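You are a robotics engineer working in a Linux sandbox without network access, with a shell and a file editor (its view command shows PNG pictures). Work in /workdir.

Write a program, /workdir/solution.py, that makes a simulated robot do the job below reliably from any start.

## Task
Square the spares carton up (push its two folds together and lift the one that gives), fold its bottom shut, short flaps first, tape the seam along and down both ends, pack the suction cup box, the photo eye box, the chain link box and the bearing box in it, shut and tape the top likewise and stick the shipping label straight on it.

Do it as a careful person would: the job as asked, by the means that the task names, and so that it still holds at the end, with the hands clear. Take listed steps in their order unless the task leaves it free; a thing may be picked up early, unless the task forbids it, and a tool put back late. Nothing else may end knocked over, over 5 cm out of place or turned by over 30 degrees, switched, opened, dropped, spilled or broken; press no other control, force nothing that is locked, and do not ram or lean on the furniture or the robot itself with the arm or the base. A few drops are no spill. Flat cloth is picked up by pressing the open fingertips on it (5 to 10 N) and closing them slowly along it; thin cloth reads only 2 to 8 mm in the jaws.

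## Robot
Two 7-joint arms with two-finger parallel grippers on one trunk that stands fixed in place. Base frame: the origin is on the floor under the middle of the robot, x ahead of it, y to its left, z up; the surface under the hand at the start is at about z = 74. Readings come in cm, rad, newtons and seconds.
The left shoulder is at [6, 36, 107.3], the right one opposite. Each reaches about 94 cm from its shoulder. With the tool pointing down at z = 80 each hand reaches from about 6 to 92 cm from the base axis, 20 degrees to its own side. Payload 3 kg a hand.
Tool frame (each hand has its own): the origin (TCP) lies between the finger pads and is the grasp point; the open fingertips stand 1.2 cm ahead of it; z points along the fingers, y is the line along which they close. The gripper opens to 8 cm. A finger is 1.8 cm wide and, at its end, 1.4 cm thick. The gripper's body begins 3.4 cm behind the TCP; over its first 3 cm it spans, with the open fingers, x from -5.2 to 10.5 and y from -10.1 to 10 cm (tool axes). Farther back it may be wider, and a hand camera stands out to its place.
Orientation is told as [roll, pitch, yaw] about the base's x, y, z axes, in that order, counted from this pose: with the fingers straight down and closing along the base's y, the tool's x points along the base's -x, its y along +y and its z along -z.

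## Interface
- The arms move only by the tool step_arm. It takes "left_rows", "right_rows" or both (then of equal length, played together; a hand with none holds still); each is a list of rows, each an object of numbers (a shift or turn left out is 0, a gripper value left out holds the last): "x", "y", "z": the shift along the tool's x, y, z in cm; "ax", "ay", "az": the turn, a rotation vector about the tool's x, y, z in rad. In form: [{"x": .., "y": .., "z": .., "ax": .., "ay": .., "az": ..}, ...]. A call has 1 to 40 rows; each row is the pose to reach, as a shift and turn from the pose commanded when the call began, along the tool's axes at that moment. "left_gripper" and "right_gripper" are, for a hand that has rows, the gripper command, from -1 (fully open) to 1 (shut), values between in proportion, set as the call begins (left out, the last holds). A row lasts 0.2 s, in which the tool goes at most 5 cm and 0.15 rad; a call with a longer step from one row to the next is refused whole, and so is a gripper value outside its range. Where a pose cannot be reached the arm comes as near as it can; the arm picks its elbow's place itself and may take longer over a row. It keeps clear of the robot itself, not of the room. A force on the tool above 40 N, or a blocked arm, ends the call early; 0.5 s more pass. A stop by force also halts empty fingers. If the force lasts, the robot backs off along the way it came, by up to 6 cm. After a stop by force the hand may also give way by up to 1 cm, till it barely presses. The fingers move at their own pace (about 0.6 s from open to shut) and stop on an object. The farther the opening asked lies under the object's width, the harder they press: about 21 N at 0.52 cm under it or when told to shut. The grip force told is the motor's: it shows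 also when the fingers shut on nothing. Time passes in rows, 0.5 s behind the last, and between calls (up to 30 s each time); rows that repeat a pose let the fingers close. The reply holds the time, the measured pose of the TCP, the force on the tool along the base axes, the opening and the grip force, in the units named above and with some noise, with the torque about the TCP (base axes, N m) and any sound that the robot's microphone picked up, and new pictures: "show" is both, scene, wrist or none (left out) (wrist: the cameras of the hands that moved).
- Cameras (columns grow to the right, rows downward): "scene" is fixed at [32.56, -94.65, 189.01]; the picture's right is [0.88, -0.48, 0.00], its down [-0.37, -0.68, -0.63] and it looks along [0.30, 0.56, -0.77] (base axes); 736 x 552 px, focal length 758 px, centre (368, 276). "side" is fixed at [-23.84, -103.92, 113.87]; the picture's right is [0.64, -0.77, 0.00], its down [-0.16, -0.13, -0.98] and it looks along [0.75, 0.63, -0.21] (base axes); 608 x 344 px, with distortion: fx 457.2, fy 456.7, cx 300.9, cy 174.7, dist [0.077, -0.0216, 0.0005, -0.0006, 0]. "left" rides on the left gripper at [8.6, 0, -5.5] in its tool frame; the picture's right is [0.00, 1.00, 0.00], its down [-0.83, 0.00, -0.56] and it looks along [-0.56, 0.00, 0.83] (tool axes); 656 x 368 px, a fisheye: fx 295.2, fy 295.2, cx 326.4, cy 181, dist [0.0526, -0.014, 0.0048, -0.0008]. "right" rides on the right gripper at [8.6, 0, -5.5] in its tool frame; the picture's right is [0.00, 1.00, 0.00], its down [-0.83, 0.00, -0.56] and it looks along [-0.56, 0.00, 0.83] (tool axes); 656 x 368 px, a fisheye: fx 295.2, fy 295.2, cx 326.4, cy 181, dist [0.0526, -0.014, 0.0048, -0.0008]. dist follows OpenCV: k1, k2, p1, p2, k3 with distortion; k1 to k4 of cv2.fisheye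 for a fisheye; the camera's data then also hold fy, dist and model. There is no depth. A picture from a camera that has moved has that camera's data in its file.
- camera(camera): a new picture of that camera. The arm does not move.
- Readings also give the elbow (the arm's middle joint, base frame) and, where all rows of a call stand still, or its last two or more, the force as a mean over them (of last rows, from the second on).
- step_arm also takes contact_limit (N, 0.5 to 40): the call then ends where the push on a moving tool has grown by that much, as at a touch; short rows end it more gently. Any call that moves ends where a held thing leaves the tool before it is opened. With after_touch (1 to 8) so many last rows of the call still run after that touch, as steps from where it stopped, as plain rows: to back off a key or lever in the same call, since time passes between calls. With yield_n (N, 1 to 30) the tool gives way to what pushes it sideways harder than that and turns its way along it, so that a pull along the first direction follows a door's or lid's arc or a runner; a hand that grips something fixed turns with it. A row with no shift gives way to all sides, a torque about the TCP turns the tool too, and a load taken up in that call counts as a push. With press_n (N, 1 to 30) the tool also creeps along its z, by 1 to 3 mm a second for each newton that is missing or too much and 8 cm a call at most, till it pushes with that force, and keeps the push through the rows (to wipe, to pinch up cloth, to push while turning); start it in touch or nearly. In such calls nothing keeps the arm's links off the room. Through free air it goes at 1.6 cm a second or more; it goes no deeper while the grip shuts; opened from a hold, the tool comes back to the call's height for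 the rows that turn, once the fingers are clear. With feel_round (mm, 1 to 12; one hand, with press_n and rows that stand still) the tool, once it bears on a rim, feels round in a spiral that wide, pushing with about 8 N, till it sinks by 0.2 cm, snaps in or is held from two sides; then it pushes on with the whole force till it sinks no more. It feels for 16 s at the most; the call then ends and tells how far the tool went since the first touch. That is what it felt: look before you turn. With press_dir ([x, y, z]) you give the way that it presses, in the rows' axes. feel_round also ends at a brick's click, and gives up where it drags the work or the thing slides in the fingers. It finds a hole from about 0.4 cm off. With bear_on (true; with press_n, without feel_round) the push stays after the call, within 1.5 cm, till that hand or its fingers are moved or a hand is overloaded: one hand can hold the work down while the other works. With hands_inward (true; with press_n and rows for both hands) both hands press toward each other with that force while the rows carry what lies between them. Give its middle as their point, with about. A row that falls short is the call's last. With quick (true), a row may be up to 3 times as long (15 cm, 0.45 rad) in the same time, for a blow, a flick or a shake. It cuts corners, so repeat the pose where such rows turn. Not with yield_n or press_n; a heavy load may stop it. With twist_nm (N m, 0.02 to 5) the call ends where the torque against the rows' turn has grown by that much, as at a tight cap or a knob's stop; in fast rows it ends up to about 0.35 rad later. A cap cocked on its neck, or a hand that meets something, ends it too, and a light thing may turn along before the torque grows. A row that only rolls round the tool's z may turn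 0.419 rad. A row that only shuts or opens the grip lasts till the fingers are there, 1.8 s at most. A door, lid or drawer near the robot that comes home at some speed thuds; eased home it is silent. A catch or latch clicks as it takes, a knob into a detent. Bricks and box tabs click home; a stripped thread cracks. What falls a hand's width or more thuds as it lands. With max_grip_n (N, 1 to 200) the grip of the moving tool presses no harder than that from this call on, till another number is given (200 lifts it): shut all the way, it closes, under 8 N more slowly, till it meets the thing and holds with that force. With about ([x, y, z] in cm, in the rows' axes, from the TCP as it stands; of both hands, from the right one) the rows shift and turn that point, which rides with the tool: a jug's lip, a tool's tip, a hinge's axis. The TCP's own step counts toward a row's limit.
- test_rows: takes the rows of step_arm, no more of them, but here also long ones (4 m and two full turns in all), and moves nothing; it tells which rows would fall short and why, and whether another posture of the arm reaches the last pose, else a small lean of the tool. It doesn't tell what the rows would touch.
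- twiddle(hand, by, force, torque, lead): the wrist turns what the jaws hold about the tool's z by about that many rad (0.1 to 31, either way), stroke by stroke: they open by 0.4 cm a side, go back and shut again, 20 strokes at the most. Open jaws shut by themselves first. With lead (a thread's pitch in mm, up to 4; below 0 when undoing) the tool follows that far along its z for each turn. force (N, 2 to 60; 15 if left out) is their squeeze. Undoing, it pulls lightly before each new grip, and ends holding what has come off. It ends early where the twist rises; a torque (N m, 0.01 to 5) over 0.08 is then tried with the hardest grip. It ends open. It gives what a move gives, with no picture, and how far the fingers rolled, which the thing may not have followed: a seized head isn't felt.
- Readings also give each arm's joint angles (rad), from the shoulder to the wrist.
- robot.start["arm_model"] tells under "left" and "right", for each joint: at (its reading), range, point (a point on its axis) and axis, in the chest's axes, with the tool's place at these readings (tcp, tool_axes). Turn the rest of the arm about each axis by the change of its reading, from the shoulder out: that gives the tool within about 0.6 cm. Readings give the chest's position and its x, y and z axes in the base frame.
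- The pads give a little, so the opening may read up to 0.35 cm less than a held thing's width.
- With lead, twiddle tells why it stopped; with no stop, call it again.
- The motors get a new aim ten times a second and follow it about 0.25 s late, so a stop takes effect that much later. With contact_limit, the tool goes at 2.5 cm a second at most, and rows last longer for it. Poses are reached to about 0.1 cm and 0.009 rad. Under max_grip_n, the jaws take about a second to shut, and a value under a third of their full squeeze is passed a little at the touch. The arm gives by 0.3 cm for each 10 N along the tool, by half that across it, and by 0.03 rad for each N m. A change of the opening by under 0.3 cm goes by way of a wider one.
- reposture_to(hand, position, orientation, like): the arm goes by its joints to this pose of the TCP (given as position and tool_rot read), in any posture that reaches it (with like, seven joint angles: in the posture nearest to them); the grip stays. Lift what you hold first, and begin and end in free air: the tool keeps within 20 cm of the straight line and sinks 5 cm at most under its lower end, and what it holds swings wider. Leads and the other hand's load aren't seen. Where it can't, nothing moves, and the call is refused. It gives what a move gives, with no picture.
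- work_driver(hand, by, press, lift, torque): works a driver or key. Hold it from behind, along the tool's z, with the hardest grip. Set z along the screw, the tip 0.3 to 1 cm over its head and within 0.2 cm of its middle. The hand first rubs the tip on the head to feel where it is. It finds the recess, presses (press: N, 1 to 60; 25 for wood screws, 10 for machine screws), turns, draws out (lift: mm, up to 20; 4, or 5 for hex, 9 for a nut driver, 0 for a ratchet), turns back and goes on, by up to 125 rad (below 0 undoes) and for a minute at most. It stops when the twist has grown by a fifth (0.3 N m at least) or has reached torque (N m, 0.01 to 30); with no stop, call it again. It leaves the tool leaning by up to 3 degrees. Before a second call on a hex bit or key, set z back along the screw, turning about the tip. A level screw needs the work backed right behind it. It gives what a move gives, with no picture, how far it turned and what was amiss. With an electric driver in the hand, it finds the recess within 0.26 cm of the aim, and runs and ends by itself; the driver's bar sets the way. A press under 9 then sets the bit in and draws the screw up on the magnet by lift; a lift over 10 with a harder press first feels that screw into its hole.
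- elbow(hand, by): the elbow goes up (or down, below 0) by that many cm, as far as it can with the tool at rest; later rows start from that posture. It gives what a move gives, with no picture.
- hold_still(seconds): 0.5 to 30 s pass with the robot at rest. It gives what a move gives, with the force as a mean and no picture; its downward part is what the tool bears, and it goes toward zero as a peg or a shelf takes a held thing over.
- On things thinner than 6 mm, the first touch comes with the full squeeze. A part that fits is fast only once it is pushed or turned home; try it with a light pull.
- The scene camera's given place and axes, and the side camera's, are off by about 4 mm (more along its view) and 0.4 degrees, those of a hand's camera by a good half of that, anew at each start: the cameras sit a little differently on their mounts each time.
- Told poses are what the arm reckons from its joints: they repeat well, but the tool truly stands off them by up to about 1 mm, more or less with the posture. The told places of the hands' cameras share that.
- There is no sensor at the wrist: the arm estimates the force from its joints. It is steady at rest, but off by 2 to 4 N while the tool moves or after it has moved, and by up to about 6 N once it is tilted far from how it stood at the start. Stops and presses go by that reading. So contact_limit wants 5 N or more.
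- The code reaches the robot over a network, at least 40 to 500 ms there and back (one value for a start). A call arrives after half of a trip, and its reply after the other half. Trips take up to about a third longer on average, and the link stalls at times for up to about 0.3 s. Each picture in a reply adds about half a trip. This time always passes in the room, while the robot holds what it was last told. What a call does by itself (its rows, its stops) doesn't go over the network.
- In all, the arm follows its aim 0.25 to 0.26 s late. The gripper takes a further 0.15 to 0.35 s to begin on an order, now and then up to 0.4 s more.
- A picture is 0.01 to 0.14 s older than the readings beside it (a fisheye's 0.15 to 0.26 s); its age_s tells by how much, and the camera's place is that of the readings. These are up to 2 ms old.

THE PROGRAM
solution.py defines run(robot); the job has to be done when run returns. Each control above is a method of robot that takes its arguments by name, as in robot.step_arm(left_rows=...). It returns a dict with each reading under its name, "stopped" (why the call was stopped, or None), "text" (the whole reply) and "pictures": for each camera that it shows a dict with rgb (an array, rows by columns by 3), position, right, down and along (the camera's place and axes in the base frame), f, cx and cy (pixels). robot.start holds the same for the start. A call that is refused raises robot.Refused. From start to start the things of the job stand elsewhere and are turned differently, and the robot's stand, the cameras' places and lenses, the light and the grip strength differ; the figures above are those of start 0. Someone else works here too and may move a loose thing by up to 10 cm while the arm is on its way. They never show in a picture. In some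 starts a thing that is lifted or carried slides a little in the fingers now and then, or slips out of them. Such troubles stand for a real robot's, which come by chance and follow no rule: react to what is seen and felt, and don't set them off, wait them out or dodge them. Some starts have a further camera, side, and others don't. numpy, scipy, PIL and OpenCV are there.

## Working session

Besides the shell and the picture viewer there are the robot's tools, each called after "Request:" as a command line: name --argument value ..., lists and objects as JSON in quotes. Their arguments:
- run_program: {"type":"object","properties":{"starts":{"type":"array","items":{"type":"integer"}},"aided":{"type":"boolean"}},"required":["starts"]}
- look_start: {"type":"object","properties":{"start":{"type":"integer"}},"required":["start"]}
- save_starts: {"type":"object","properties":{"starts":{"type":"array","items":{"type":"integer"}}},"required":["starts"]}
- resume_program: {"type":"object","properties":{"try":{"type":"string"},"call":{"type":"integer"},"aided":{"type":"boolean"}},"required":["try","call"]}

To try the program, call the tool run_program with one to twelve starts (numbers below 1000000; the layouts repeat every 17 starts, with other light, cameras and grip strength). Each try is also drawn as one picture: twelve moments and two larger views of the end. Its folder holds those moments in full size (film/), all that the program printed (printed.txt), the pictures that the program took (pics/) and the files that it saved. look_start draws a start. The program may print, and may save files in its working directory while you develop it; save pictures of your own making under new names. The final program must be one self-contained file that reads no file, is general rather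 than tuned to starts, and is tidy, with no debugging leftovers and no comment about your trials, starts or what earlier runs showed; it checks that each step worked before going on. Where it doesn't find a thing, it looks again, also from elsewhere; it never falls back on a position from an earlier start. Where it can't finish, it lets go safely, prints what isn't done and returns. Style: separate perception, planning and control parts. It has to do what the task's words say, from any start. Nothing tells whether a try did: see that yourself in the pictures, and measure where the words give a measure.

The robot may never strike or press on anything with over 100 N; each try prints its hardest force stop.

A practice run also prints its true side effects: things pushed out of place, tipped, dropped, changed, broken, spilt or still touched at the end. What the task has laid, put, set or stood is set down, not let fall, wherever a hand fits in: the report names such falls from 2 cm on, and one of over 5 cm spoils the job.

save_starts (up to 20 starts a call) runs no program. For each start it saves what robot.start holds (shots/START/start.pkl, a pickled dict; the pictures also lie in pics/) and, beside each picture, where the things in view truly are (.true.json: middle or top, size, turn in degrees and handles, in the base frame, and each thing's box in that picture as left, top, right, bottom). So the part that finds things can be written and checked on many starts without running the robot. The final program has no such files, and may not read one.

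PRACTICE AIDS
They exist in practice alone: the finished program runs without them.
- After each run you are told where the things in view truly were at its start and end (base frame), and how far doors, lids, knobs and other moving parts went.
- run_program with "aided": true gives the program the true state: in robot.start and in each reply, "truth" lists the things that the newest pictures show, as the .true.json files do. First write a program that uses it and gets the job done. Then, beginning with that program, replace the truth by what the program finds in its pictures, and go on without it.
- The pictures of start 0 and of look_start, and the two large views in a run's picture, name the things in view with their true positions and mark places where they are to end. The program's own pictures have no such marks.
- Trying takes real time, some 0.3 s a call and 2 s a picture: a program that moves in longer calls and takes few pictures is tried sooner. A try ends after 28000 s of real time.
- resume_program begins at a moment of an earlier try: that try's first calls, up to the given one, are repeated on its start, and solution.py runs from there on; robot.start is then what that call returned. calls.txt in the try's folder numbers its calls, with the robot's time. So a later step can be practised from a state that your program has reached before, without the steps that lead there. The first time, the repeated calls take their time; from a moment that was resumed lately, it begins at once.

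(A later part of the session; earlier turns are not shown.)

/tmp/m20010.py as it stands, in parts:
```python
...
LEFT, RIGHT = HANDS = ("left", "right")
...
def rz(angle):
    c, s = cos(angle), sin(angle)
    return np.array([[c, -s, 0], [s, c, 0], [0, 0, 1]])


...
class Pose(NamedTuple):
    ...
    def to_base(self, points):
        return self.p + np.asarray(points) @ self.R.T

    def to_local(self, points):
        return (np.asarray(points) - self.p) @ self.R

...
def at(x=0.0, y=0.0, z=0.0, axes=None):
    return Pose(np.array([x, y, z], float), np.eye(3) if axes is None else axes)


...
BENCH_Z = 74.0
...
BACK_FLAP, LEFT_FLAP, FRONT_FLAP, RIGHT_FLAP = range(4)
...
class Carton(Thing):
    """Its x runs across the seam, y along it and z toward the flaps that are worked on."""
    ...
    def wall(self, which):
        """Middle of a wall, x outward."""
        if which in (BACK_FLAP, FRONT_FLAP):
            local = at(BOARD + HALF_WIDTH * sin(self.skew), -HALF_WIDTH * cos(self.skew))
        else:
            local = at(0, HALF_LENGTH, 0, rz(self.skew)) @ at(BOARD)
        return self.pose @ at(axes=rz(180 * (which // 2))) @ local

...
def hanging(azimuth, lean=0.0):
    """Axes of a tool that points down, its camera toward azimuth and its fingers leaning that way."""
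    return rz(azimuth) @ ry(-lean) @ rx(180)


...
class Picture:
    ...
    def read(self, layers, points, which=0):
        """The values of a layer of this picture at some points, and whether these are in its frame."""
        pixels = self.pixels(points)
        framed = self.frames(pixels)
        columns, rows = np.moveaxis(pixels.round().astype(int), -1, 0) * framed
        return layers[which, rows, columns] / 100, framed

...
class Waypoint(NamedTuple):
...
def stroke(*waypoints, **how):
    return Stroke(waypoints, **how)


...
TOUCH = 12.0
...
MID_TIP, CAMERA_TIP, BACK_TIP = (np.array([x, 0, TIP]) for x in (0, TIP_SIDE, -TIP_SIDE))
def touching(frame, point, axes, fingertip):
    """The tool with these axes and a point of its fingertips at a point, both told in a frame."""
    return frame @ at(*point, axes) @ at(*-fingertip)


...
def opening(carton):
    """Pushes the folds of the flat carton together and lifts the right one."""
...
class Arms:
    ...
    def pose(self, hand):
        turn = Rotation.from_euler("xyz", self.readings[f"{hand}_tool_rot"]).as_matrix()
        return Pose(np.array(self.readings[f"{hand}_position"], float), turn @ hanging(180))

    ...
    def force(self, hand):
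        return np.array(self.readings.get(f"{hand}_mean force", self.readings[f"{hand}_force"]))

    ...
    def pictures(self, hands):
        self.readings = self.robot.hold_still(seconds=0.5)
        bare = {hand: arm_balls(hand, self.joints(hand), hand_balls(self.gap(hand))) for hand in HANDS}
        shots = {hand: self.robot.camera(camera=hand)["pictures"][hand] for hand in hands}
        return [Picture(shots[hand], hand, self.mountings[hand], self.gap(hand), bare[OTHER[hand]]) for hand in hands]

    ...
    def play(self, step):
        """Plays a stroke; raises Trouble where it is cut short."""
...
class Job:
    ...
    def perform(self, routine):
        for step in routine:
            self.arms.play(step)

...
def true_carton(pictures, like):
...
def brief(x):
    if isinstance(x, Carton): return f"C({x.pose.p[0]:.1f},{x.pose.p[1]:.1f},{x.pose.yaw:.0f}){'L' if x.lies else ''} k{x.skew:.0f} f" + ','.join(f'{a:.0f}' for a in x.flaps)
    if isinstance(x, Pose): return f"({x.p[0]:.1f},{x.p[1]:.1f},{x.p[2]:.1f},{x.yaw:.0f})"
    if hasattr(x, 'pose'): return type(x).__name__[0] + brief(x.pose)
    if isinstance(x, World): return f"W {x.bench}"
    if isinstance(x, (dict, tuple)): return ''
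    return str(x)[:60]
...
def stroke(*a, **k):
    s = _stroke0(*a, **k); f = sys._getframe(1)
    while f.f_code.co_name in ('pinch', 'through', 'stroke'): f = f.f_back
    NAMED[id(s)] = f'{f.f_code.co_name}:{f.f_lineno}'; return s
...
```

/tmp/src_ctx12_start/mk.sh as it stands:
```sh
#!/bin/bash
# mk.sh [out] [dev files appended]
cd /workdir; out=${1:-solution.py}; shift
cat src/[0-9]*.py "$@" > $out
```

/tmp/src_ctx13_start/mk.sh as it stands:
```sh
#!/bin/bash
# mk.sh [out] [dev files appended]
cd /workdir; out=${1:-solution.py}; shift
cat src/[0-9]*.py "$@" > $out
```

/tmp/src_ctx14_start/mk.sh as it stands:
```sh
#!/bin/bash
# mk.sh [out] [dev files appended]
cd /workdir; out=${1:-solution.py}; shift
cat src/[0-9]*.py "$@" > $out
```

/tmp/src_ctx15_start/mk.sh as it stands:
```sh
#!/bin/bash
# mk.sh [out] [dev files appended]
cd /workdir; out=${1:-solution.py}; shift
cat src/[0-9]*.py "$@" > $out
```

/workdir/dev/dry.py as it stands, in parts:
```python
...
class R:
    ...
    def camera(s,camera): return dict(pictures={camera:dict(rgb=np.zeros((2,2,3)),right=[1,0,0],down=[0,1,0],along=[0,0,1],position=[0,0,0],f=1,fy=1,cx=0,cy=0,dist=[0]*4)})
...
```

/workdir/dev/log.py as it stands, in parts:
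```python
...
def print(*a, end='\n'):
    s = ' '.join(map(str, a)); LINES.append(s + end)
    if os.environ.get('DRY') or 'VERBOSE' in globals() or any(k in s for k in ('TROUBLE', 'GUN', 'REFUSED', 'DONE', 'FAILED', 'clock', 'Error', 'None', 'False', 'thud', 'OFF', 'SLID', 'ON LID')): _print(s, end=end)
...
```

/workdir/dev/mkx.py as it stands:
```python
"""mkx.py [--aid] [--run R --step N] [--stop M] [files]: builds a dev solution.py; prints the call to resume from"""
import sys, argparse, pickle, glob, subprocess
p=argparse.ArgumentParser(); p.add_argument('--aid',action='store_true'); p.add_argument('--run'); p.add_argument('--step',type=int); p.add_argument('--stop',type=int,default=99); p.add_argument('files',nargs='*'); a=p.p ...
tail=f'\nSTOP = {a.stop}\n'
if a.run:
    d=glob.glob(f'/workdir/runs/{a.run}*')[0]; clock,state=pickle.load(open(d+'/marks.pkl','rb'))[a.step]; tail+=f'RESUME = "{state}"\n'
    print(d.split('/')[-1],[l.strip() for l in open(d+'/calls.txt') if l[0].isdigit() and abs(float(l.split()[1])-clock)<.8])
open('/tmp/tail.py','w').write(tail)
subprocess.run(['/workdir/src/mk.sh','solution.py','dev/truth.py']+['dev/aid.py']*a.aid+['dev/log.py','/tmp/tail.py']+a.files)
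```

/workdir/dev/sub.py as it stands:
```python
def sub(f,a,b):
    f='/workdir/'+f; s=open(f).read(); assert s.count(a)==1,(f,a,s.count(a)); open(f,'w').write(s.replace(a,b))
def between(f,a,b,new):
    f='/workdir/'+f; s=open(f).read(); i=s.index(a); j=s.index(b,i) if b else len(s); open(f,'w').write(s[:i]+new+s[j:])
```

```bash
cd /workdir && python3 - <<'E'
import cv2, numpy as np
d='runs/063_start121/'
a=[cv2.imread(d+'pics/'+n) for n in ('158_left.png','159_right.png')]
b=[cv2.imread(d+'film/'+n) for n in ('07_271s.png','09_423s.png')]
print(a[0].shape,b[0].shape)
b=[cv2.resize(i,(656,492)) for i in b]
cv2.imwrite('pics/m.png',np.vstack([np.hstack(a),np.hstack(b)]))
E
sed -n 125,140p runs/063_start121/calls.txt | tr '\n' ';' | sed 's/ s / /g'; sed -n 70,140p dev/log.py
```

```text
(368, 656, 3) (400, 640, 3)
125 232.1 hold_still;126 232.1 camera;127 232.2 camera;128 236.3 reposture_to;129 238.0 reposture_to;130 239.3 step_arm;131 240.4 hold_still;132 240.5 camera;133 240.6 camera;134 243.9 step_arm;135 245.7 step_arm;136 247.0 step_arm;137 247.8 step_arm;138 250.1 step_arm;139 251.7 step_arm;140 255.1 step_arm;    if isinstance(out, Box): t = true_box(P, next(s for s in SPARES if s.paint == out.paint)); t = t and t.turned_like(out)
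    else: t = true_label(P)
    if t is None: return ''
    d, g = t.pose.distance(out.pose), abs(wrapped(t.pose.yaw - out.pose.yaw, 180)); return f'e{d:.1f}/{g:.0f}' + (' OFF ' + brief(t)) * bool(d > .6 or g > 5)
DEPTH = [0]
def logged(name):
    fn = globals()[name]
    def call(*a, **k):
        if DEPTH[0]: return fn(*a, **k)
        t = time.process_time(); DEPTH[0] += 1
        try: out = fn(*a, **k)
        finally: DEPTH[0] -= 1
        LOG.append((STEP, name, light(a), k, light(out)))
        try: e = against_truth(name, a, out)
        except Exception as x: e = repr(x)
        if name == 'find_held' and out: e += f' slid {(a[2].to_local(out.pose.p) - a[2].to_local(a[1].pose.p)).round(1)} {out.pose.angle(a[1].pose):.0f}' + ' SLID' * bool(out.pose.distance(a[1].pose) > 1)
        if name == 'find_label' and out: e += ' ON LID ' + brief(a[1].inverse() @ out.pose)
        if name == 'is_taped': e += str(np.round(tape_cover(a[0], replace(a[1], flaps=SHUT)), 2))
        print(f'  [{ROBOT.clock:.0f}]', name, *(s.name[:2] for s in a if isinstance(s, Spare)), brief(out), e, *([f'{time.process_time() - t:.0f}s'] if time.process_time() - t > 5 else []))
        return out
    globals()[name] = call
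def _note(self, t): print(f'  [{ROBOT.clock:.0f}] TROUBLE', f's{STEP}', str(t).split(';')[0][:110], '<', ' '.join(f'{f.name}:{f.lineno}' for f in traceback.extract_tb(t.__traceback__)[1:4] if f.name not in ('perform', 'play', 'check', '_lplay')), LAST[0], np.round(self.arms.pose(LEFT).p), np.round(self.arms.pose(RIGHT).p))
Job.note = _note
LAST = ['']; NAMED = {}; _stroke0 = stroke
def stroke(*a, **k):
    s = _stroke0(*a, **k); f = sys._getframe(1)
    while f.f_code.co_name in ('pinch', 'through', 'stroke'): f = f.f_back
    NAMED[id(s)] = f'{f.f_code.co_name}:{f.f_lineno}'; return s
_play0 = Arms.play
def _lplay(self, step): LAST[0] = NAMED.get(id(step)); _play0(self, step); LAST[0] = ''
Arms.play = _lplay
_feel = Arms.feel
def _lfeel(self, *a):
    F, play = [], self.play
    def recorded(step): play(step); F.append(self.force(RIGHT) @ a[1])
    self.play = recorded
    try: return _feel(self, *a)
    finally: del self.play; print(f'  [{ROBOT.clock:.0f}] felt', len(F) - 1, ' '.join(f'{f:.1f}' for f in F))
Arms.feel = _lfeel
_pictures = Arms.pictures
def _lpictures(self, hands):
    out = _pictures(self, hands); LOG.append((STEP, 'pictures', (light(out),), dict(aims=dict(self.aims), gaps={h: self.gap(h) for h in HANDS}), None)); return out
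Arms.pictures = _lpictures
def dev_job(robot):
    global ROBOT, STEP, JOB
    _register(); STEP = 0
    for n in list(globals()):
        if n.startswith(('find_', 'track_')) or n in ('calibrated', 'is_taped'): logged(n)
    ROBOT = robot = Proxy(robot); JOB = job = Job(robot); first = 0; marks = {}
    if RESUME: first, job.world, job.layout, job.arms.mountings = pickle.loads(zlib.decompress(base64.b64decode(RESUME)))
    return job, first
def run(robot):
    global STEP
    t0 = time.time(); job, first = dev_job(robot); robot = ROBOT; marks = {}
    try:
        if 'experiment' in globals(): return experiment(job)
        for STEP, (name, step) in list(enumerate(job.steps()))[first:STOP]:
            if job.layout and STEP > 3: job.layout.room = job.layout.room[::5].astype(np.float32)
            marks[STEP] = (robot.clock, base64.b64encode(zlib.compress(pickle.dumps((STEP, job.world, job.layout, job.arms.mountings)))).decode())
            print(f'{STEP} {name} [{robot.clock:.0f}]'); step()
        if STOP == 99: job.rest(*HANDS)
        print('DONE', end=' ')
    except Trouble as t: job.note(t); print('FAILED', end=' '); job.give_up()
    except Exception: print(traceback.format_exc()[-900:])
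    finally:
        print(f'clock {robot.clock:.0f} calls {robot.n} pics {robot.pics} real {time.time() - t0:.0f} cpu {time.process_time():.0f} MB {resource.getrusage(0).ru_maxrss >> 10}')
        if not os.environ.get('DRY'): open('lines.txt', 'w').write(''.join(LINES)); pickle.dump(marks, open('marks.pkl', 'wb')); pickle.dump(LOG, open('log.pkl', 'wb'))
```

View /workdir/pics/m.png

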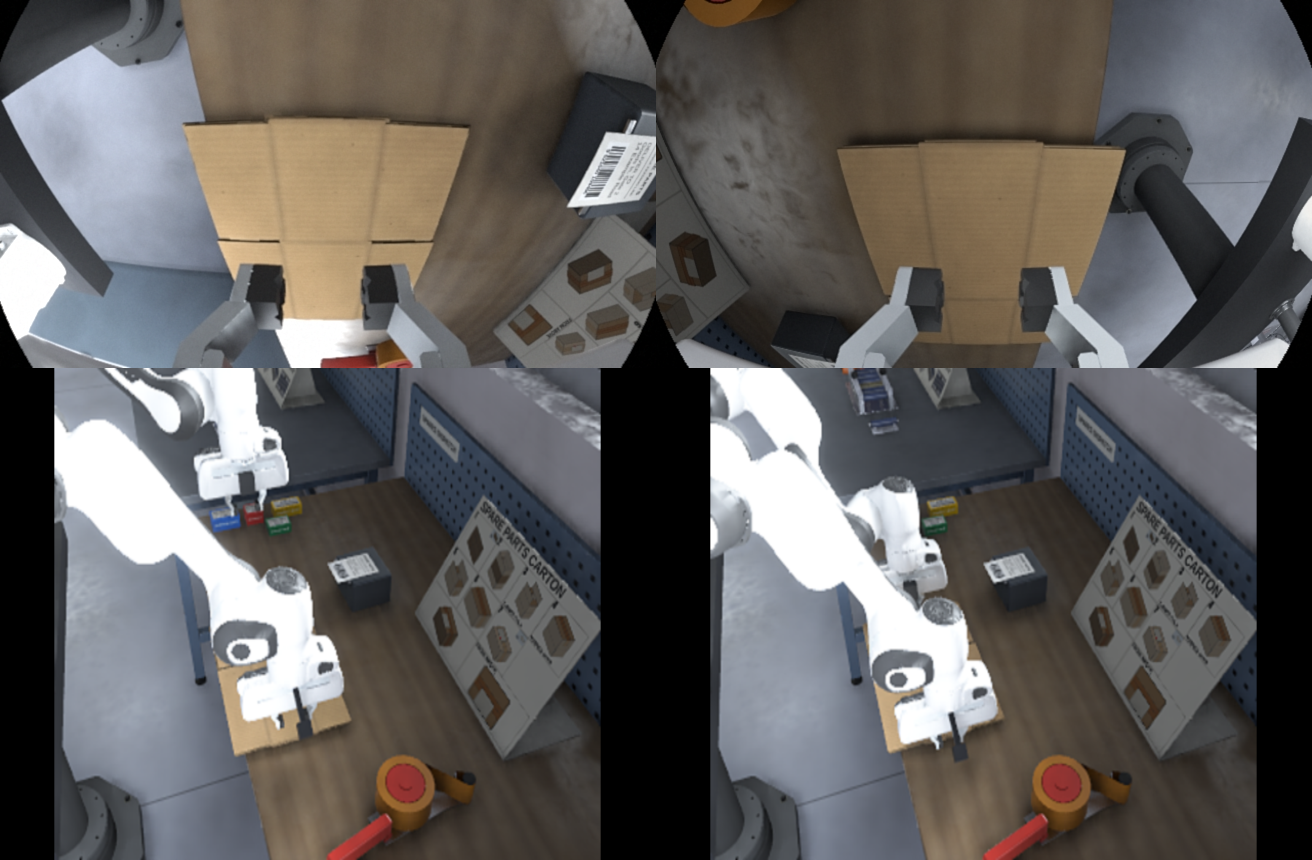

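```bash
cd /workdir && sed -n 1,45p dev/truth.py
```

```text
# ---------------------------------------------------------------- dev: truth
def truth_of(pictures): return {t['name']: t for p in pictures for t in p.truth or []}
def true_carton(pictures, like):
    T = truth_of(pictures); parts = {n[14:]: t for n, t in T.items() if n.startswith('spares carton')}
    if '' in parts: parts['front wall'] = parts['']
    walls = {n.split()[0]: t for n, t in parts.items() if n.endswith('wall')}; flaps = {tuple(n.split()[:2]): t for n, t in parts.items() if n.endswith('flap')}
    if len(walls) + len(flaps) < 3: return None
    skews = [180 - t['now'] if n == 'back' else t['now'] for n, t in walls.items() if 'now' in t]; skew = np.mean(skews) if skews else like.skew
    model = Carton(at(), skew); names = ['back', 'left', 'front', 'right']; A, B = [], []
    for n, t in walls.items(): A.append(model.wall(names.index(n)).p); B.append(t['centre'])
    for (n, e), t in flaps.items():
        k = (1, 1, 1 if e == 'bottom' else -1); f = model.flap(names.index(n), t['now'])
        A += [f.p * k, f.to_base((0, 0, 3.75)) * k]; B += [t['pivot'], t['centre']]
    A, B = np.array(A), np.array(B); R = Rotation.align_vectors(B - B.mean(0), A - A.mean(0))[0].as_matrix(); pose = Pose(B.mean(0) - R @ A.mean(0), R); end = 'bottom'
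    if R[2, 2] < -.5: pose = pose @ at(axes=ry(180)); names = ['front', 'left', 'back', 'right']; end = 'top'; skew = 180 - skew
    angles = tuple(flaps[n, end]['now'] if (n, end) in flaps else like.flaps[i] for i, n in enumerate(names))
    if abs(R[2, 2]) < .5: return replace(Carton.lying(*pose.p[:2], pose.yaw, skew), flaps=angles)
    return (Carton.on_flaps if end == 'bottom' else Carton.on_bottom)(*pose.p[:2], pose.yaw, skew=skew, flaps=angles)
def true_box(pictures, spare):
    t = truth_of(pictures).get(spare.name)
    if not t: return None
    return Box(at(*t['centre'], rz(t['yaw'])), spare.size, spare.paint)
def true_gun(pictures):
    for n, t in truth_of(pictures).items():
        if 'gun' in n: return Gun(at(*t['centre'], rz(t['yaw'])))
def true_label(pictures):
    t = truth_of(pictures).get('shipping label'); return t and Feeder(at(*t['centre'], rz(t['yaw'] + 90)))
def true_held_gun(pictures, tool, held):
    for n, t in truth_of(pictures).items():
        if 'gun' in n and 'handles' in t:
            g = tool @ held.inverse(); c, h = g.to_local(t['centre']), g.to_local(t['handles'][0])
            a = np.degrees(np.arctan2(*(c - h)[1::-1]) - np.arctan2(1.75, 9.35)); return c.round(2), round(a, 1), h.round(2)
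```

```bash
cd /workdir && cat > dev/x_open.py <<'E'

VERBOSE = 1
def walls(job, cam='side'):
    r = job.arms.robot.camera(camera=cam); T = {t['name']: t for t in r.get('truth') or []}
    return ' '.join(f"{n[14]}{t['now']:.0f}" for n, t in T.items() if n.endswith('wall') and 'now' in t) + f" c{np.round(T.get('spares carton', {}).get('centre', 0), 1)}"
def experiment(job):
    arms = job.arms
    carton = true_carton(arms.pictures(HANDS), Carton(at(), 2)); print(brief(carton))
    ground = at(*carton.wall(FRONT_FLAP).p[:2], BENCH_Z, rz(carton.pose.yaw))
    def tell(k, look):
        print(k, *(f"{h[0]}{ground.to_local(arms.pose(h).to_base(BACK_TIP)).round(2)[1:]} F{arms.force(h).round()}" for h in HANDS), walls(job) if look else '')
    for k, s in enumerate(opening(carton)[:9]):
        try: arms.play(s)
        except Trouble as t: print(str(t)[:90])
        tell(k, k >= 5)
E
python3 dev/mkx.py dev/x_open.py
```

```text
(no output)
```

Request:
resume_program --try "063_start121" --call 133 --aided true

```text
start 121: the program ran to its end; ended at 262 s after 17 calls; force stops 1, the hardest at 44 N; side effects: none; picture: runs/064_start121/film.png
truly, at the start (base frame, cm): spares carton middle [73.5, -22.5, 74.2], turned -78.0 degrees; suction cup box middle [62.0, -3.5, 75.8], turned -5.0 degrees; spares carton inside top [69.1, -23.4, 81.8], turned -78.0 degrees; photo eye box middle [69.1, 6.0, 75.5], turned -162.0 degrees; chain link box middle [78.8, -4.2, 75.3], turned -15.0 degrees; bearing box middle [83.1, 5.0, 75.7], turned -12.0 degrees; shipping label middle [90.8, -9.4, 81.5], turned -88.0 degrees; spares carton back bottom flap middle [67.9, -39.0, 75.1], turned to 0.0 degrees (shut 90.0, open 0.0); spares carton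 front bottom flap middle [64.8, -24.4, 74.2], turned to 0.0 degrees (shut 90.0, open 0.0); spares carton right bottom flap middle [69.0, -42.4, 74.4], turned to -0.0 degrees (shut 90.0, open 0.0); spares carton left bottom flap middle [64.5, -20.8, 74.8], turned to 0.0 degrees (shut 90.0, open 0.0); spares carton back wall middle [76.6, -37.2, 75.1], turned to 178.0 degrees (shut 90.0, open 0.0); spares carton right wall middle [77.3, -40.6, 74.4], turned to 2.0 degrees (shut 90.0, open 0.0); spares carton left wall middle [72.8, -19.1, 74.8], turned to 2.0 degrees (shut 90.0, open 0.0); spares carton back top flap middle [85.3, -35.3, 75.1], turned to 0.0 degrees (shut 90.0, open 0.0); spares carton right top flap middle [85.6, -38.9, 74.4], turned to -0.0 degrees (shut 90.0, open 0.0)
truly, at the end (base frame, cm): spares carton middle [64.9, -18.6, 74.2], turned -91.0 degrees; suction cup box middle [64.2, 31.0, 75.8], turned 0.0 degrees; spares carton inside top [60.4, -18.5, 81.8], turned -91.0 degrees; photo eye box middle [83.8, 31.1, 75.5], turned -180.0 degrees; chain link box middle [79.2, 23.5, 75.3], turned 1.0 degrees; bearing box middle [73.1, 31.0, 75.7], turned 0.0 degrees; shipping label middle [90.8, -9.4, 81.5], turned -88.0 degrees; spares carton left wall middle [65.0, -15.1, 74.8], turned to 2.0 degrees (shut 90.0, open 0.0); spares carton left bottom flap middle [56.5, -14.9, 74.8], turned to 0.1 degrees (shut 90.0, open 0.0); spares carton left top flap middle [73.5, -15.3, 74.8], turned to 0.1 degrees (shut 90.0, open 0.0); spares carton right wall middle [64.5, -37.1, 74.4], turned to 2.0 degrees (shut 90.0, open 0.0); spares carton back wall middle [64.6, -33.6, 75.1], turned to 178.0 degrees (shut 90.0, open 0.0); spares carton front bottom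 flap middle [56.0, -18.4, 74.2], turned to 0.0 degrees (shut 90.0, open 0.0); spares carton front top flap middle [73.8, -18.8, 74.2], turned to -0.0 degrees (shut 90.0, open 0.0); spares carton right bottom flap middle [56.0, -36.9, 74.4], turned to -0.0 degrees (shut 90.0, open 0.0); spares carton right top flap middle [73.0, -37.3, 74.4], turned to 0.1 degrees (shut 90.0, open 0.0)
truly, parts that move: spares carton back bottom flap turns from 90 (shut) to 0 (open) degrees: 0 at the start, 0 to 0 on the way, 0 at the end; spares carton front bottom flap turns from 90 (shut) to 0 (open) degrees: 0 at the start, 0 to 0.2 on the way, 0 at the end; spares carton right bottom flap turns from 90 (shut) to 0 (open) degrees: -0 at the start, -0 to -0 on the way, -0 at the end; spares carton left bottom flap turns from 90 (shut) to 0 (open) degrees: 0 at the start, 0 to 0.1 on the way, 0.1 at the end; spares carton back wall turns from 90 (shut) to 0 (open) degrees: 178 at the start, 178 to 178 on the way, 178 at the end; spares carton right wall turns from 90 (shut) to 0 (open) degrees: 2 at the start, 2 to 2.1 on the way, 2 at the end; spares carton left wall turns from 90 (shut) to 0 (open) degrees: 2 at the start, 2 to 2.1 on the way, 2 at the end; spares carton back top flap turns from 90 (shut) to 0 (open) degrees: 0 at the start, 0 to 0 on the way, 0 at the end
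C(64.4,-28.3,-1)L k2 f0,0,0,0
0 l[12.27 16.04] F[ 0.  2. -0.] r[-27.15  16.  ] F[ 0. -1. -1.] 
1 l[12.32  2.05] F[1. 1. 1.] r[-27.14   2.01] F[ 1.  0. -0.] 
2 l[12.31  0.31] F[1. 1. 1.] r[-27.16   0.26] F[ 1.  0. -1.] 
3 l[11.55  0.33] F[ 1.  1. -0.] r[-26.5    0.27] F[ 1. -0. -0.] 
4 l[11.88  0.28] F[1. 6. 0.] r[-24.99   0.28] F[ 0. -5. -1.] 
5 l[12.49  0.27] F[-1. 18.  4.] r[-24.34   0.27] F[  1. -21.  -0.] r2 l2 b178 c[ 64.8 -19.2  74.2]
6 l[12.73  0.28] F[-1. 23.  4.] r[-23.98   2.81] F[  1. -23.  -1.] l2 r2 b178 c[ 64.9 -19.   74.9]
7 l[12.05  0.28] F[ 2. 13.  1.] r[-24.31   6.11] F[ -0. -10.  -0.] l2 r2 b178 c[ 64.7 -19.6  75.9]
stopped in row 14 (right hand): the force on the tool passed its limit at 44 N (the readin
8 l[13.39  0.49] F[2. 2. 0.] r[-21.53  11.42] F[ 0.  1. -0.] l2 r2 b178 c[ 64.9 -18.6  74.2]
clock 262 calls 17 pics 6 real 35 cpu 1 MB 103
```

```bash
cd /workdir && cat > dev/x_open.py <<'E'

VERBOSE = 1
def walls(job, cam='side'):
    r = job.arms.robot.camera(camera=cam); T = {t['name']: t for t in r.get('truth') or []}
    return max([t['now'] for n, t in T.items() if n.endswith(('left wall', 'right wall'))] or [0]), T.get('spares carton', {}).get('centre', [0] * 3)[2]
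def experiment(job):
    arms = job.arms
    for lean, zr, tilt, zl, lift in VARIANTS:
        carton = true_carton(arms.pictures(HANDS), Carton(at(), 2)); print(lean, zr, tilt, zl, lift, brief(carton))
        ground = at(*carton.wall(FRONT_FLAP).p[:2], BENCH_Z, rz(carton.pose.yaw)); inward = ground.R[:, 1]
        L = lambda y, z: touching(ground, (0, y, z), hanging(90, -tilt), BACK_TIP)
        R = lambda y, z: touching(ground, (0, y, z), hanging(-90, -lean), BACK_TIP)
        tip = lambda h: ground.to_local(arms.pose(h).to_base(BACK_TIP))
        job.perform([stroke(Waypoint(L(12.3, 16), R(-27.2, 16)), gap=2.8), stroke(Waypoint(L(12.3, 2), R(-27.2, 2))), stroke(Waypoint(L(12.3, zl), R(-27.2, zr)), limit=TOUCH),
                     stroke(Waypoint(L(11.5, zl), R(-26.5, zr)), speed=4), stroke(Waypoint(right=R(-25.4, zr)), press=10 * inward, dwell=1.6)])
        y = ground.to_local(arms.aims[RIGHT].to_base(BACK_TIP))[1]
        try:
            for k in range(9):
                arms.play(stroke(Waypoint(right=R(y + 0.15 * k, zr + lift)), speed=1, dwell=0.4))
                print(f'{tip(LEFT)[1] - tip(RIGHT)[1]:.2f}:{arms.force(LEFT)[1]:.0f}/{-arms.force(RIGHT)[1]:.0f}', end=' ')
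                if -arms.force(RIGHT)[1] > 33: break
        except Trouble as t: print(str(t)[:90])
        w = walls(job); print(np.round(w, 1))
        if w[0] > 5: return
        job.perform([stroke(Waypoint(right=R(y, zr + lift)), Waypoint(right=R(y, zr)), speed=2), stroke(Waypoint(L(12.5, zl), R(-27.2, zr)), Waypoint(L(12.3, 16), R(-27.2, 16)))])
VARIANTS = [(0, 0.25, 6, 0.3, 1.2), (15, 0.9, 6, 0.3, 1.0), (-12, 0.25, 6, 0.3, 1.2)]
E
python3 dev/mkx.py dev/x_open.py
```

```text
(no output)
```

Request:
resume_program --try "063_start121" --call 133 --aided true

```text
start 121: the program ran to its end; ended at 288 s after 39 calls; force stops 0; side effects: spares carton right is still touched; spares carton back is still touched; spares carton left is still touched; picture: runs/065_start121/film.png
truly, at the start (base frame, cm): spares carton middle [73.5, -22.5, 74.2], turned -78.0 degrees; suction cup box middle [62.0, -3.5, 75.8], turned -5.0 degrees; spares carton inside top [69.1, -23.4, 81.8], turned -78.0 degrees; photo eye box middle [69.1, 6.0, 75.5], turned -162.0 degrees; chain link box middle [78.8, -4.2, 75.3], turned -15.0 degrees; bearing box middle [83.1, 5.0, 75.7], turned -12.0 degrees; shipping label middle [90.8, -9.4, 81.5], turned -88.0 degrees; spares carton back bottom flap middle [67.9, -39.0, 75.1], turned to 0.0 degrees (shut 90.0, open 0.0); spares carton front bottom flap middle [64.8, -24.4, 74.2], turned to 0.0 degrees (shut 90.0, open 0.0); spares carton right bottom flap middle [69.0, -42.4, 74.4], turned to -0.0 degrees (shut 90.0, open 0.0); spares carton left bottom flap middle [64.5, -20.8, 74.8], turned to 0.0 degrees (shut 90.0, open 0.0); spares carton back wall middle [76.6, -37.2, 75.1], turned to 178.0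 degrees (shut 90.0, open 0.0); spares carton right wall middle [77.3, -40.6, 74.4], turned to 2.0 degrees (shut 90.0, open 0.0); spares carton left wall middle [72.8, -19.1, 74.8], turned to 2.0 degrees (shut 90.0, open 0.0); spares carton back top flap middle [85.3, -35.3, 75.1], turned to 0.0 degrees (shut 90.0, open 0.0); spares carton right top flap middle [85.6, -38.9, 74.4], turned to -0.0 degrees (shut 90.0, open 0.0)
truly, at the end (base frame, cm): spares carton middle [64.8, -18.4, 74.2], turned -91.0 degrees; suction cup box middle [64.2, 31.0, 75.8], turned 0.0 degrees; spares carton inside top [60.3, -18.3, 81.8], turned -91.0 degrees; photo eye box middle [83.8, 31.1, 75.5], turned -180.0 degrees; chain link box middle [79.2, 23.5, 75.3], turned 1.0 degrees; bearing box middle [73.1, 31.0, 75.7], turned 0.0 degrees; shipping label middle [90.8, -9.4, 81.5], turned -88.0 degrees; spares carton left wall middle [64.9, -14.9, 75.4], turned to 6.2 degrees (shut 90.0, open 0.0); spares carton right wall middle [64.3, -36.9, 75.0], turned to 6.2 degrees (shut 90.0, open 0.0); spares carton left top flap middle [73.4, -15.1, 75.4], turned to 0.0 degrees (shut 90.0, open 0.0); spares carton left bottom flap middle [56.4, -14.6, 75.4], turned to 0.0 degrees (shut 90.0, open 0.0); spares carton right top flap middle [72.8, -37.1, 75.0], turned to -0.0 degrees (shut 90.0, open 0.0); spares carton back wall middle [64.4, -33.3, 76.2], turned to 173.8 degrees (shut 90.0, open 0.0); spares carton right bottom flap middle [55.8, -36.7, 75.0], turned to 0.0 degrees (shut 90.0, open 0.0); spares carton back top flap middle [73.3, -33.6, 76.2], turned to 0.0 degrees (shut 90.0, open 0.0); spares carton front top flap middle [73.7, -18.6, 74.2], turned to 0.0 degrees (shut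 90.0, open 0.0)
truly, parts that move: spares carton back bottom flap turns from 90 (shut) to 0 (open) degrees: 0 at the start, 0 to 0 on the way, 0 at the end; spares carton front bottom flap turns from 90 (shut) to 0 (open) degrees: 0 at the start, 0 to 0.2 on the way, 0.2 at the end; spares carton right bottom flap turns from 90 (shut) to 0 (open) degrees: -0 at the start, -0 to -0 on the way, 0 at the end; spares carton left bottom flap turns from 90 (shut) to 0 (open) degrees: 0 at the start, 0 to 0 on the way, 0 at the end; spares carton back wall turns from 90 (shut) to 0 (open) degrees: 178 at the start, 173.7 to 178 on the way, 173.8 at the end; spares carton right wall turns from 90 (shut) to 0 (open) degrees: 2 at the start, 2 to 6.3 on the way, 6.2 at the end; spares carton left wall turns from 90 (shut) to 0 (open) degrees: 2 at the start, 2 to 6.3 on the way, 6.2 at the end; spares carton back top flap turns from 90 (shut) to 0 (open) degrees: 0 at the start, 0 to 0 on the way, 0 at the end
0 0.25 6 0.3 1.2 C(64.4,-28.3,-1)L k2 f0,0,0,0
36.84:9/9 36.84:9/10 36.84:10/11 36.82:12/13 36.82:14/14 36.82:16/15 36.83:17/17 36.82:18/18 36.81:19/20 [ 2.1 74.5]
15 0.9 6 0.3 1.0 C(64.5,-27.4,-1)L k2 f0,0,0,0
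36.81:7/8 36.79:9/10 36.79:10/11 36.75:10/13 36.73:11/15 36.75:13/15 36.75:14/16 36.69:16/18 36.69:16/19 [ 6.2 74.2]
clock 288 calls 39 pics 6 real 73 cpu 1 MB 104
```

```bash
cd /workdir && python3 - <<'E'
exec(open('dev/sub.py').read())
between('dev/x_open.py',"        y = ground.to_local",None,'''        y = ground.to_local(arms.aims[RIGHT].to_base(BACK_TIP))[1]
        try:
            for k in range(6):
                arms.play(stroke(Waypoint(right=R(y + 0.5 * k, zr + lift)), speed=1, dwell=0.4)); w = walls(job)
                print(f'{arms.force(LEFT)[1]:.0f}/{-arms.force(RIGHT)[1]:.0f}N:{w[0]:.0f},{w[1] - 74.2:.1f}', end=' ')
                if w[0] > 5: break
        except Trouble as t: print(str(t)[:90])
        print()
        job.perform([stroke(Waypoint(right=R(y, zr + lift)), Waypoint(right=R(y, zr)), speed=2), stroke(Waypoint(L(12.5, zl), R(-27.2, zr)), Waypoint(L(12.3, 16), R(-27.2, 16)))])
VARIANTS = [(0, 0.25, 6, 0.3, 1.2), (-12, 0.25, 6, 0.3, 1.2), (15, 0.6, 6, 0.3, 1.2), (15, 0.9, 6, 0.3, 1.2), (15, 1.1, 6, 0.3, 1.2), (15, 0.75, 15, 0.3, 1.2), (15, 0.75, 6, 0.15, 1.2), (15, 0.75, 6, 0.5, 1.2), (15, 0.4, 6, 0.3, 1.2), (0, 0.25, 6, 0.3, 1.2)]
''')
sub('dev/x_open.py',"print(lean, zr, tilt, zl, lift, brief(carton))","print(lean, zr, tilt, zl, f'k{carton.skew:.1f}', end=': ')")
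E
python3 dev/mkx.py dev/x_open.py
```

```text
(no output)
```

Request:
resume_program --try "063_start121" --call 133 --aided true

```text
start 121: the program ran to its end; ended at 456 s after 183 calls; force stops 1, the hardest at 40 N; side effects: none; picture: runs/066_start121/film.png
truly, at the start (base frame, cm): spares carton middle [73.5, -22.5, 74.2], turned -78.0 degrees; suction cup box middle [62.0, -3.5, 75.8], turned -5.0 degrees; spares carton inside top [69.1, -23.4, 81.8], turned -78.0 degrees; photo eye box middle [69.1, 6.0, 75.5], turned -162.0 degrees; chain link box middle [78.8, -4.2, 75.3], turned -15.0 degrees; bearing box middle [83.1, 5.0, 75.7], turned -12.0 degrees; shipping label middle [90.8, -9.4, 81.5], turned -88.0 degrees; spares carton back bottom flap middle [67.9, -39.0, 75.1], turned to 0.0 degrees (shut 90.0, open 0.0); spares carton front bottom flap middle [64.8, -24.4, 74.2], turned to 0.0 degrees (shut 90.0, open 0.0); spares carton right bottom flap middle [69.0, -42.4, 74.4], turned to -0.0 degrees (shut 90.0, open 0.0); spares carton left bottom flap middle [64.5, -20.8, 74.8], turned to 0.0 degrees (shut 90.0, open 0.0); spares carton back wall middle [76.6, -37.2, 75.1], turned to 178.0 degrees (shut 90.0, open 0.0); spares carton right wall middle [77.3, -40.6, 74.4], turned to 2.0 degrees (shut 90.0, open 0.0); spares carton left wall middle [72.8, -19.1, 74.8], turned to 2.0 degrees (shut 90.0, open 0.0); spares carton back top flap middle [85.3, -35.3, 75.1], turned to 0.0 degrees (shut 90.0, open 0.0); spares carton right top flap middle [85.6, -38.9, 74.4], turned to -0.0 degrees (shut 90.0, open 0.0)
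truly, at the end (base frame, cm): spares carton middle [65.1, -12.7, 74.2], turned -91.0 degrees; suction cup box middle [64.2, 31.0, 75.8], turned 0.0 degrees; spares carton inside top [60.7, -12.6, 81.8], turned -91.0 degrees; photo eye box middle [83.8, 31.1, 75.5], turned -180.0 degrees; chain link box middle [79.2, 23.5, 75.3], turned 1.0 degrees; bearing box middle [73.1, 31.0, 75.7], turned 0.0 degrees; shipping label middle [90.8, -9.4, 81.5], turned -88.0 degrees; spares carton left wall middle [65.2, -9.2, 74.8], turned to 2.0 degrees (shut 90.0, open 0.0); spares carton right wall middle [64.8, -31.2, 74.4], turned to 2.0 degrees (shut 90.0, open 0.0); spares carton left bottom flap middle [56.7, -9.0, 74.8], turned to 0.1 degrees (shut 90.0, open 0.0); spares carton left top flap middle [73.7, -9.4, 74.8], turned to 0.2 degrees (shut 90.0, open 0.0); spares carton back wall middle [64.9, -27.7, 75.1], turned to 178.0 degrees (shut 90.0, open 0.0); spares carton right bottom flap middle [56.3, -31.1, 74.5], turned to 0.4 degrees (shut 90.0, open 0.0); spares carton right top flap middle [73.3, -31.4, 74.5], turned to 0.3 degrees (shut 90.0, open 0.0); spares carton back bottom flap middle [56.0, -27.5, 75.1], turned to -0.1 degrees (shut 90.0, open 0.0); spares carton back top flap middle [73.7, -27.9, 75.1], turned to 0.1 degrees (shut 90.0, open 0.0)
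truly, parts that move: spares carton back bottom flap turns from 90 (shut) to 0 (open) degrees: 0 at the start, -0.1 to 0.1 on the way, -0.1 at the end; spares carton front bottom flap turns from 90 (shut) to 0 (open) degrees: 0 at the start, 0 to 0.2 on the way, 0.1 at the end; spares carton right bottom flap turns from 90 (shut) to 0 (open) degrees: -0 at the start, -0 to 0.4 on the way, 0.4 at the end; spares carton left bottom flap turns from 90 (shut) to 0 (open) degrees: 0 at the start, 0 to 0.1 on the way, 0.1 at the end; spares carton back wall turns from 90 (shut) to 0 (open) degrees: 178 at the start, 172.8 to 178 on the way, 178 at the end; spares carton right wall turns from 90 (shut) to 0 (open) degrees: 2 at the start, 2 to 7.2 on the way, 2 at the end; spares carton left wall turns from 90 (shut) to 0 (open) degrees: 2 at the start, 2 to 7.2 on the way, 2 at the end; spares carton back top flap turns from 90 (shut) to 0 (open) degrees: 0 at the start, 0 to 0.1 on the way, 0.1 at the end
0 0.25 6 0.3 k2.0: 9/9N:2,0.3 13/13N:2,0.3 17/17N:2,0.3 22/23N:2,0.3 26/29N:2,0.3 29/32N:7,0.0 
-12 0.25 6 0.3 k2.0: 9/7N:2,0.3 12/13N:2,0.3 17/18N:2,0.3 20/24N:2,0.3 26/28N:2,0.3 29/33N:7,0.0 
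15 0.6 6 0.3 k2.0: 8/7N:2,0.4 10/13N:2,0.4 15/17N:2,0.4 19/24N:2,0.4 25/27N:2,0.5 29/32N:2,0.5 
15 0.9 6 0.3 k2.0: 7/7N:2,0.3 10/12N:7,0.0 
15 1.1 6 0.3 k2.0: 8/7N:2,0.4 11/13N:2,0.4 14/16N:7,0.0 
15 0.75 15 0.3 k2.0: 8/9N:2,0.4 11/13N:2,0.4 15/18N:7,0.0 
15 0.75 6 0.15 k2.0: 6/7N:2,0.3 10/14N:6,0.0 
15 0.75 6 0.5 k2.0: 2/1N:2,0.0 2/1N:2,0.0 2/1N:2,0.0 2/0N:2,0.0 2/1N:2,0.0 1/0N:2,0.0 
15 0.4 6 0.3 k2.0: 7/6N:2,0.3 11/12N:2,0.3 15/17N:2,0.3 20/21N:2,0.3 23/25N:2,0.3 27/31N:2,0.4 
  [435] TROUBLE s0 stopped in row 2 (right hand): the force on the tool passed its limit at 40 N (the readings are from after the < experiment:2988 experiment:2988 [65. -1. 76.] [ 64. -40.  75.]
FAILED clock 456 calls 183 pics 58 real 385 cpu 2 MB 108
```

```bash
cd /workdir && python3 - <<'E'
exec(open('dev/sub.py').read())
between('dev/x_open.py',"VARIANTS = [",None,'''VARIANTS = [(0, .25, 6, .15), (0, .25, 6, 0.03), (0,.25,0,.05), (0,.25,12,.15), (0,.1,6,.15), (0,.9,6,.15), (0,.7,6,.15), (0,.5,6,.15)]
''')
sub('dev/x_open.py',"range(6)","range(1, 6)")
E
python3 dev/mkx.py dev/x_open.py
```

```text
(no output)
```

Request:
resume_program --try "063_start121" --call 133 --aided true

```text
start 121: the program ran to its end; ended at 242 s after 1 calls; force stops 0; side effects: none; picture: runs/067_start121/film.png
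truly, at the start (base frame, cm): spares carton middle [73.5, -22.5, 74.2], turned -78.0 degrees; suction cup box middle [62.0, -3.5, 75.8], turned -5.0 degrees; spares carton inside top [69.1, -23.4, 81.8], turned -78.0 degrees; photo eye box middle [69.1, 6.0, 75.5], turned -162.0 degrees; chain link box middle [78.8, -4.2, 75.3], turned -15.0 degrees; bearing box middle [83.1, 5.0, 75.7], turned -12.0 degrees; shipping label middle [90.8, -9.4, 81.5], turned -88.0 degrees; spares carton back bottom flap middle [67.9, -39.0, 75.1], turned to 0.0 degrees (shut 90.0, open 0.0); spares carton front bottom flap middle [64.8, -24.4, 74.2], turned to 0.0 degrees (shut 90.0, open 0.0); spares carton right bottom flap middle [69.0, -42.4, 74.4], turned to -0.0 degrees (shut 90.0, open 0.0); spares carton left bottom flap middle [64.5, -20.8, 74.8], turned to 0.0 degrees (shut 90.0, open 0.0); spares carton back wall middle [76.6, -37.2, 75.1], turned to 178.0 degrees (shut 90.0, open 0.0); spares carton right wall middle [77.3, -40.6, 74.4], turned to 2.0 degrees (shut 90.0, open 0.0); spares carton left wall middle [72.8, -19.1, 74.8], turned to 2.0 degrees (shut 90.0, open 0.0); spares carton back top flap middle [85.3, -35.3, 75.1], turned to 0.0 degrees (shut 90.0, open 0.0); spares carton right top flap middle [85.6, -38.9, 74.4], turned to -0.0 degrees (shut 90.0, open 0.0)
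truly, at the end (base frame, cm): spares carton middle [64.5, -20.8, 74.2], turned -91.0 degrees; suction cup box middle [64.2, 31.0, 75.8], turned 0.0 degrees; spares carton inside top [60.0, -20.7, 81.8], turned -91.0 degrees; photo eye box middle [83.8, 31.1, 75.5], turned -180.0 degrees; chain link box middle [79.2, 23.5, 75.3], turned 1.0 degrees; bearing box middle [73.1, 31.0, 75.7], turned 0.0 degrees; shipping label middle [90.8, -9.4, 81.5], turned -88.0 degrees; spares carton left wall middle [64.5, -17.2, 74.8], turned to 2.0 degrees (shut 90.0, open 0.0); spares carton right wall middle [64.2, -39.3, 74.4], turned to 2.0 degrees (shut 90.0, open 0.0); spares carton back wall middle [64.3, -35.7, 75.1], turned to 178.0 degrees (shut 90.0, open 0.0); spares carton left bottom flap middle [56.0, -17.1, 74.8], turned to 0.0 degrees (shut 90.0, open 0.0); spares carton left top flap middle [73.0, -17.4, 74.8], turned to 0.0 degrees (shut 90.0, open 0.0); spares carton right bottom flap middle [55.7, -39.1, 74.4], turned to 0.0 degrees (shut 90.0, open 0.0); spares carton right top flap middle [72.7, -39.4, 74.4], turned to -0.0 degrees (shut 90.0, open 0.0); spares carton back bottom flap middle [55.4, -35.6, 75.1], turned to 0.0 degrees (shut 90.0, open 0.0); spares carton back top flap middle [73.1, -35.9, 75.1], turned to 0.0 degrees (shut 90.0, open 0.0)
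truly, parts that move: spares carton back bottom flap turns from 90 (shut) to 0 (open) degrees: 0 at the start, 0 to 0 on the way, 0 at the end; spares carton front bottom flap turns from 90 (shut) to 0 (open) degrees: 0 at the start, 0 to 0 on the way, 0 at the end; spares carton right bottom flap turns from 90 (shut) to 0 (open) degrees: -0 at the start, -0 to -0 on the way, 0 at the end; spares carton left bottom flap turns from 90 (shut) to 0 (open) degrees: 0 at the start, 0 to 0 on the way, 0 at the end; spares carton back wall turns from 90 (shut) to 0 (open) degrees: 178 at the start, 178 to 178 on the way, 178 at the end; spares carton right wall turns from 90 (shut) to 0 (open) degrees: 2 at the start, 2 to 2 on the way, 2 at the end; spares carton left wall turns from 90 (shut) to 0 (open) degrees: 2 at the start, 2 to 2 on the way, 2 at the end; spares carton back top flap turns from 90 (shut) to 0 (open) degrees: 0 at the start, 0 to 0 on the way, 0 at the end
Traceback (most recent call last):
  File "solution.py", line 2951, in run
    if 'experiment' in globals(): return experiment(job)
                                         ~~~~~~~~~~^^^^^
  File "solution.py", line 2972, in experiment
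    for lean, zr, tilt, zl, lift in VARIANTS:
        ^^^^^^^^^^^^^^^^^^^^^^^^
ValueError: not enough values to unpack (expected 5, got 4)

clock 242 calls 1 pics 0 real 1 cpu 1 MB 98
```

```bash
cd /workdir && python3 - <<'E'
exec(open('dev/sub.py').read())
sub('dev/x_open.py',"for lean, zr, tilt, zl, lift in VARIANTS:","lift = 1.2\n    for lean, zr, tilt, zl in VARIANTS:")
E
python3 dev/mkx.py dev/x_open.py
```

```text
(no output)
```

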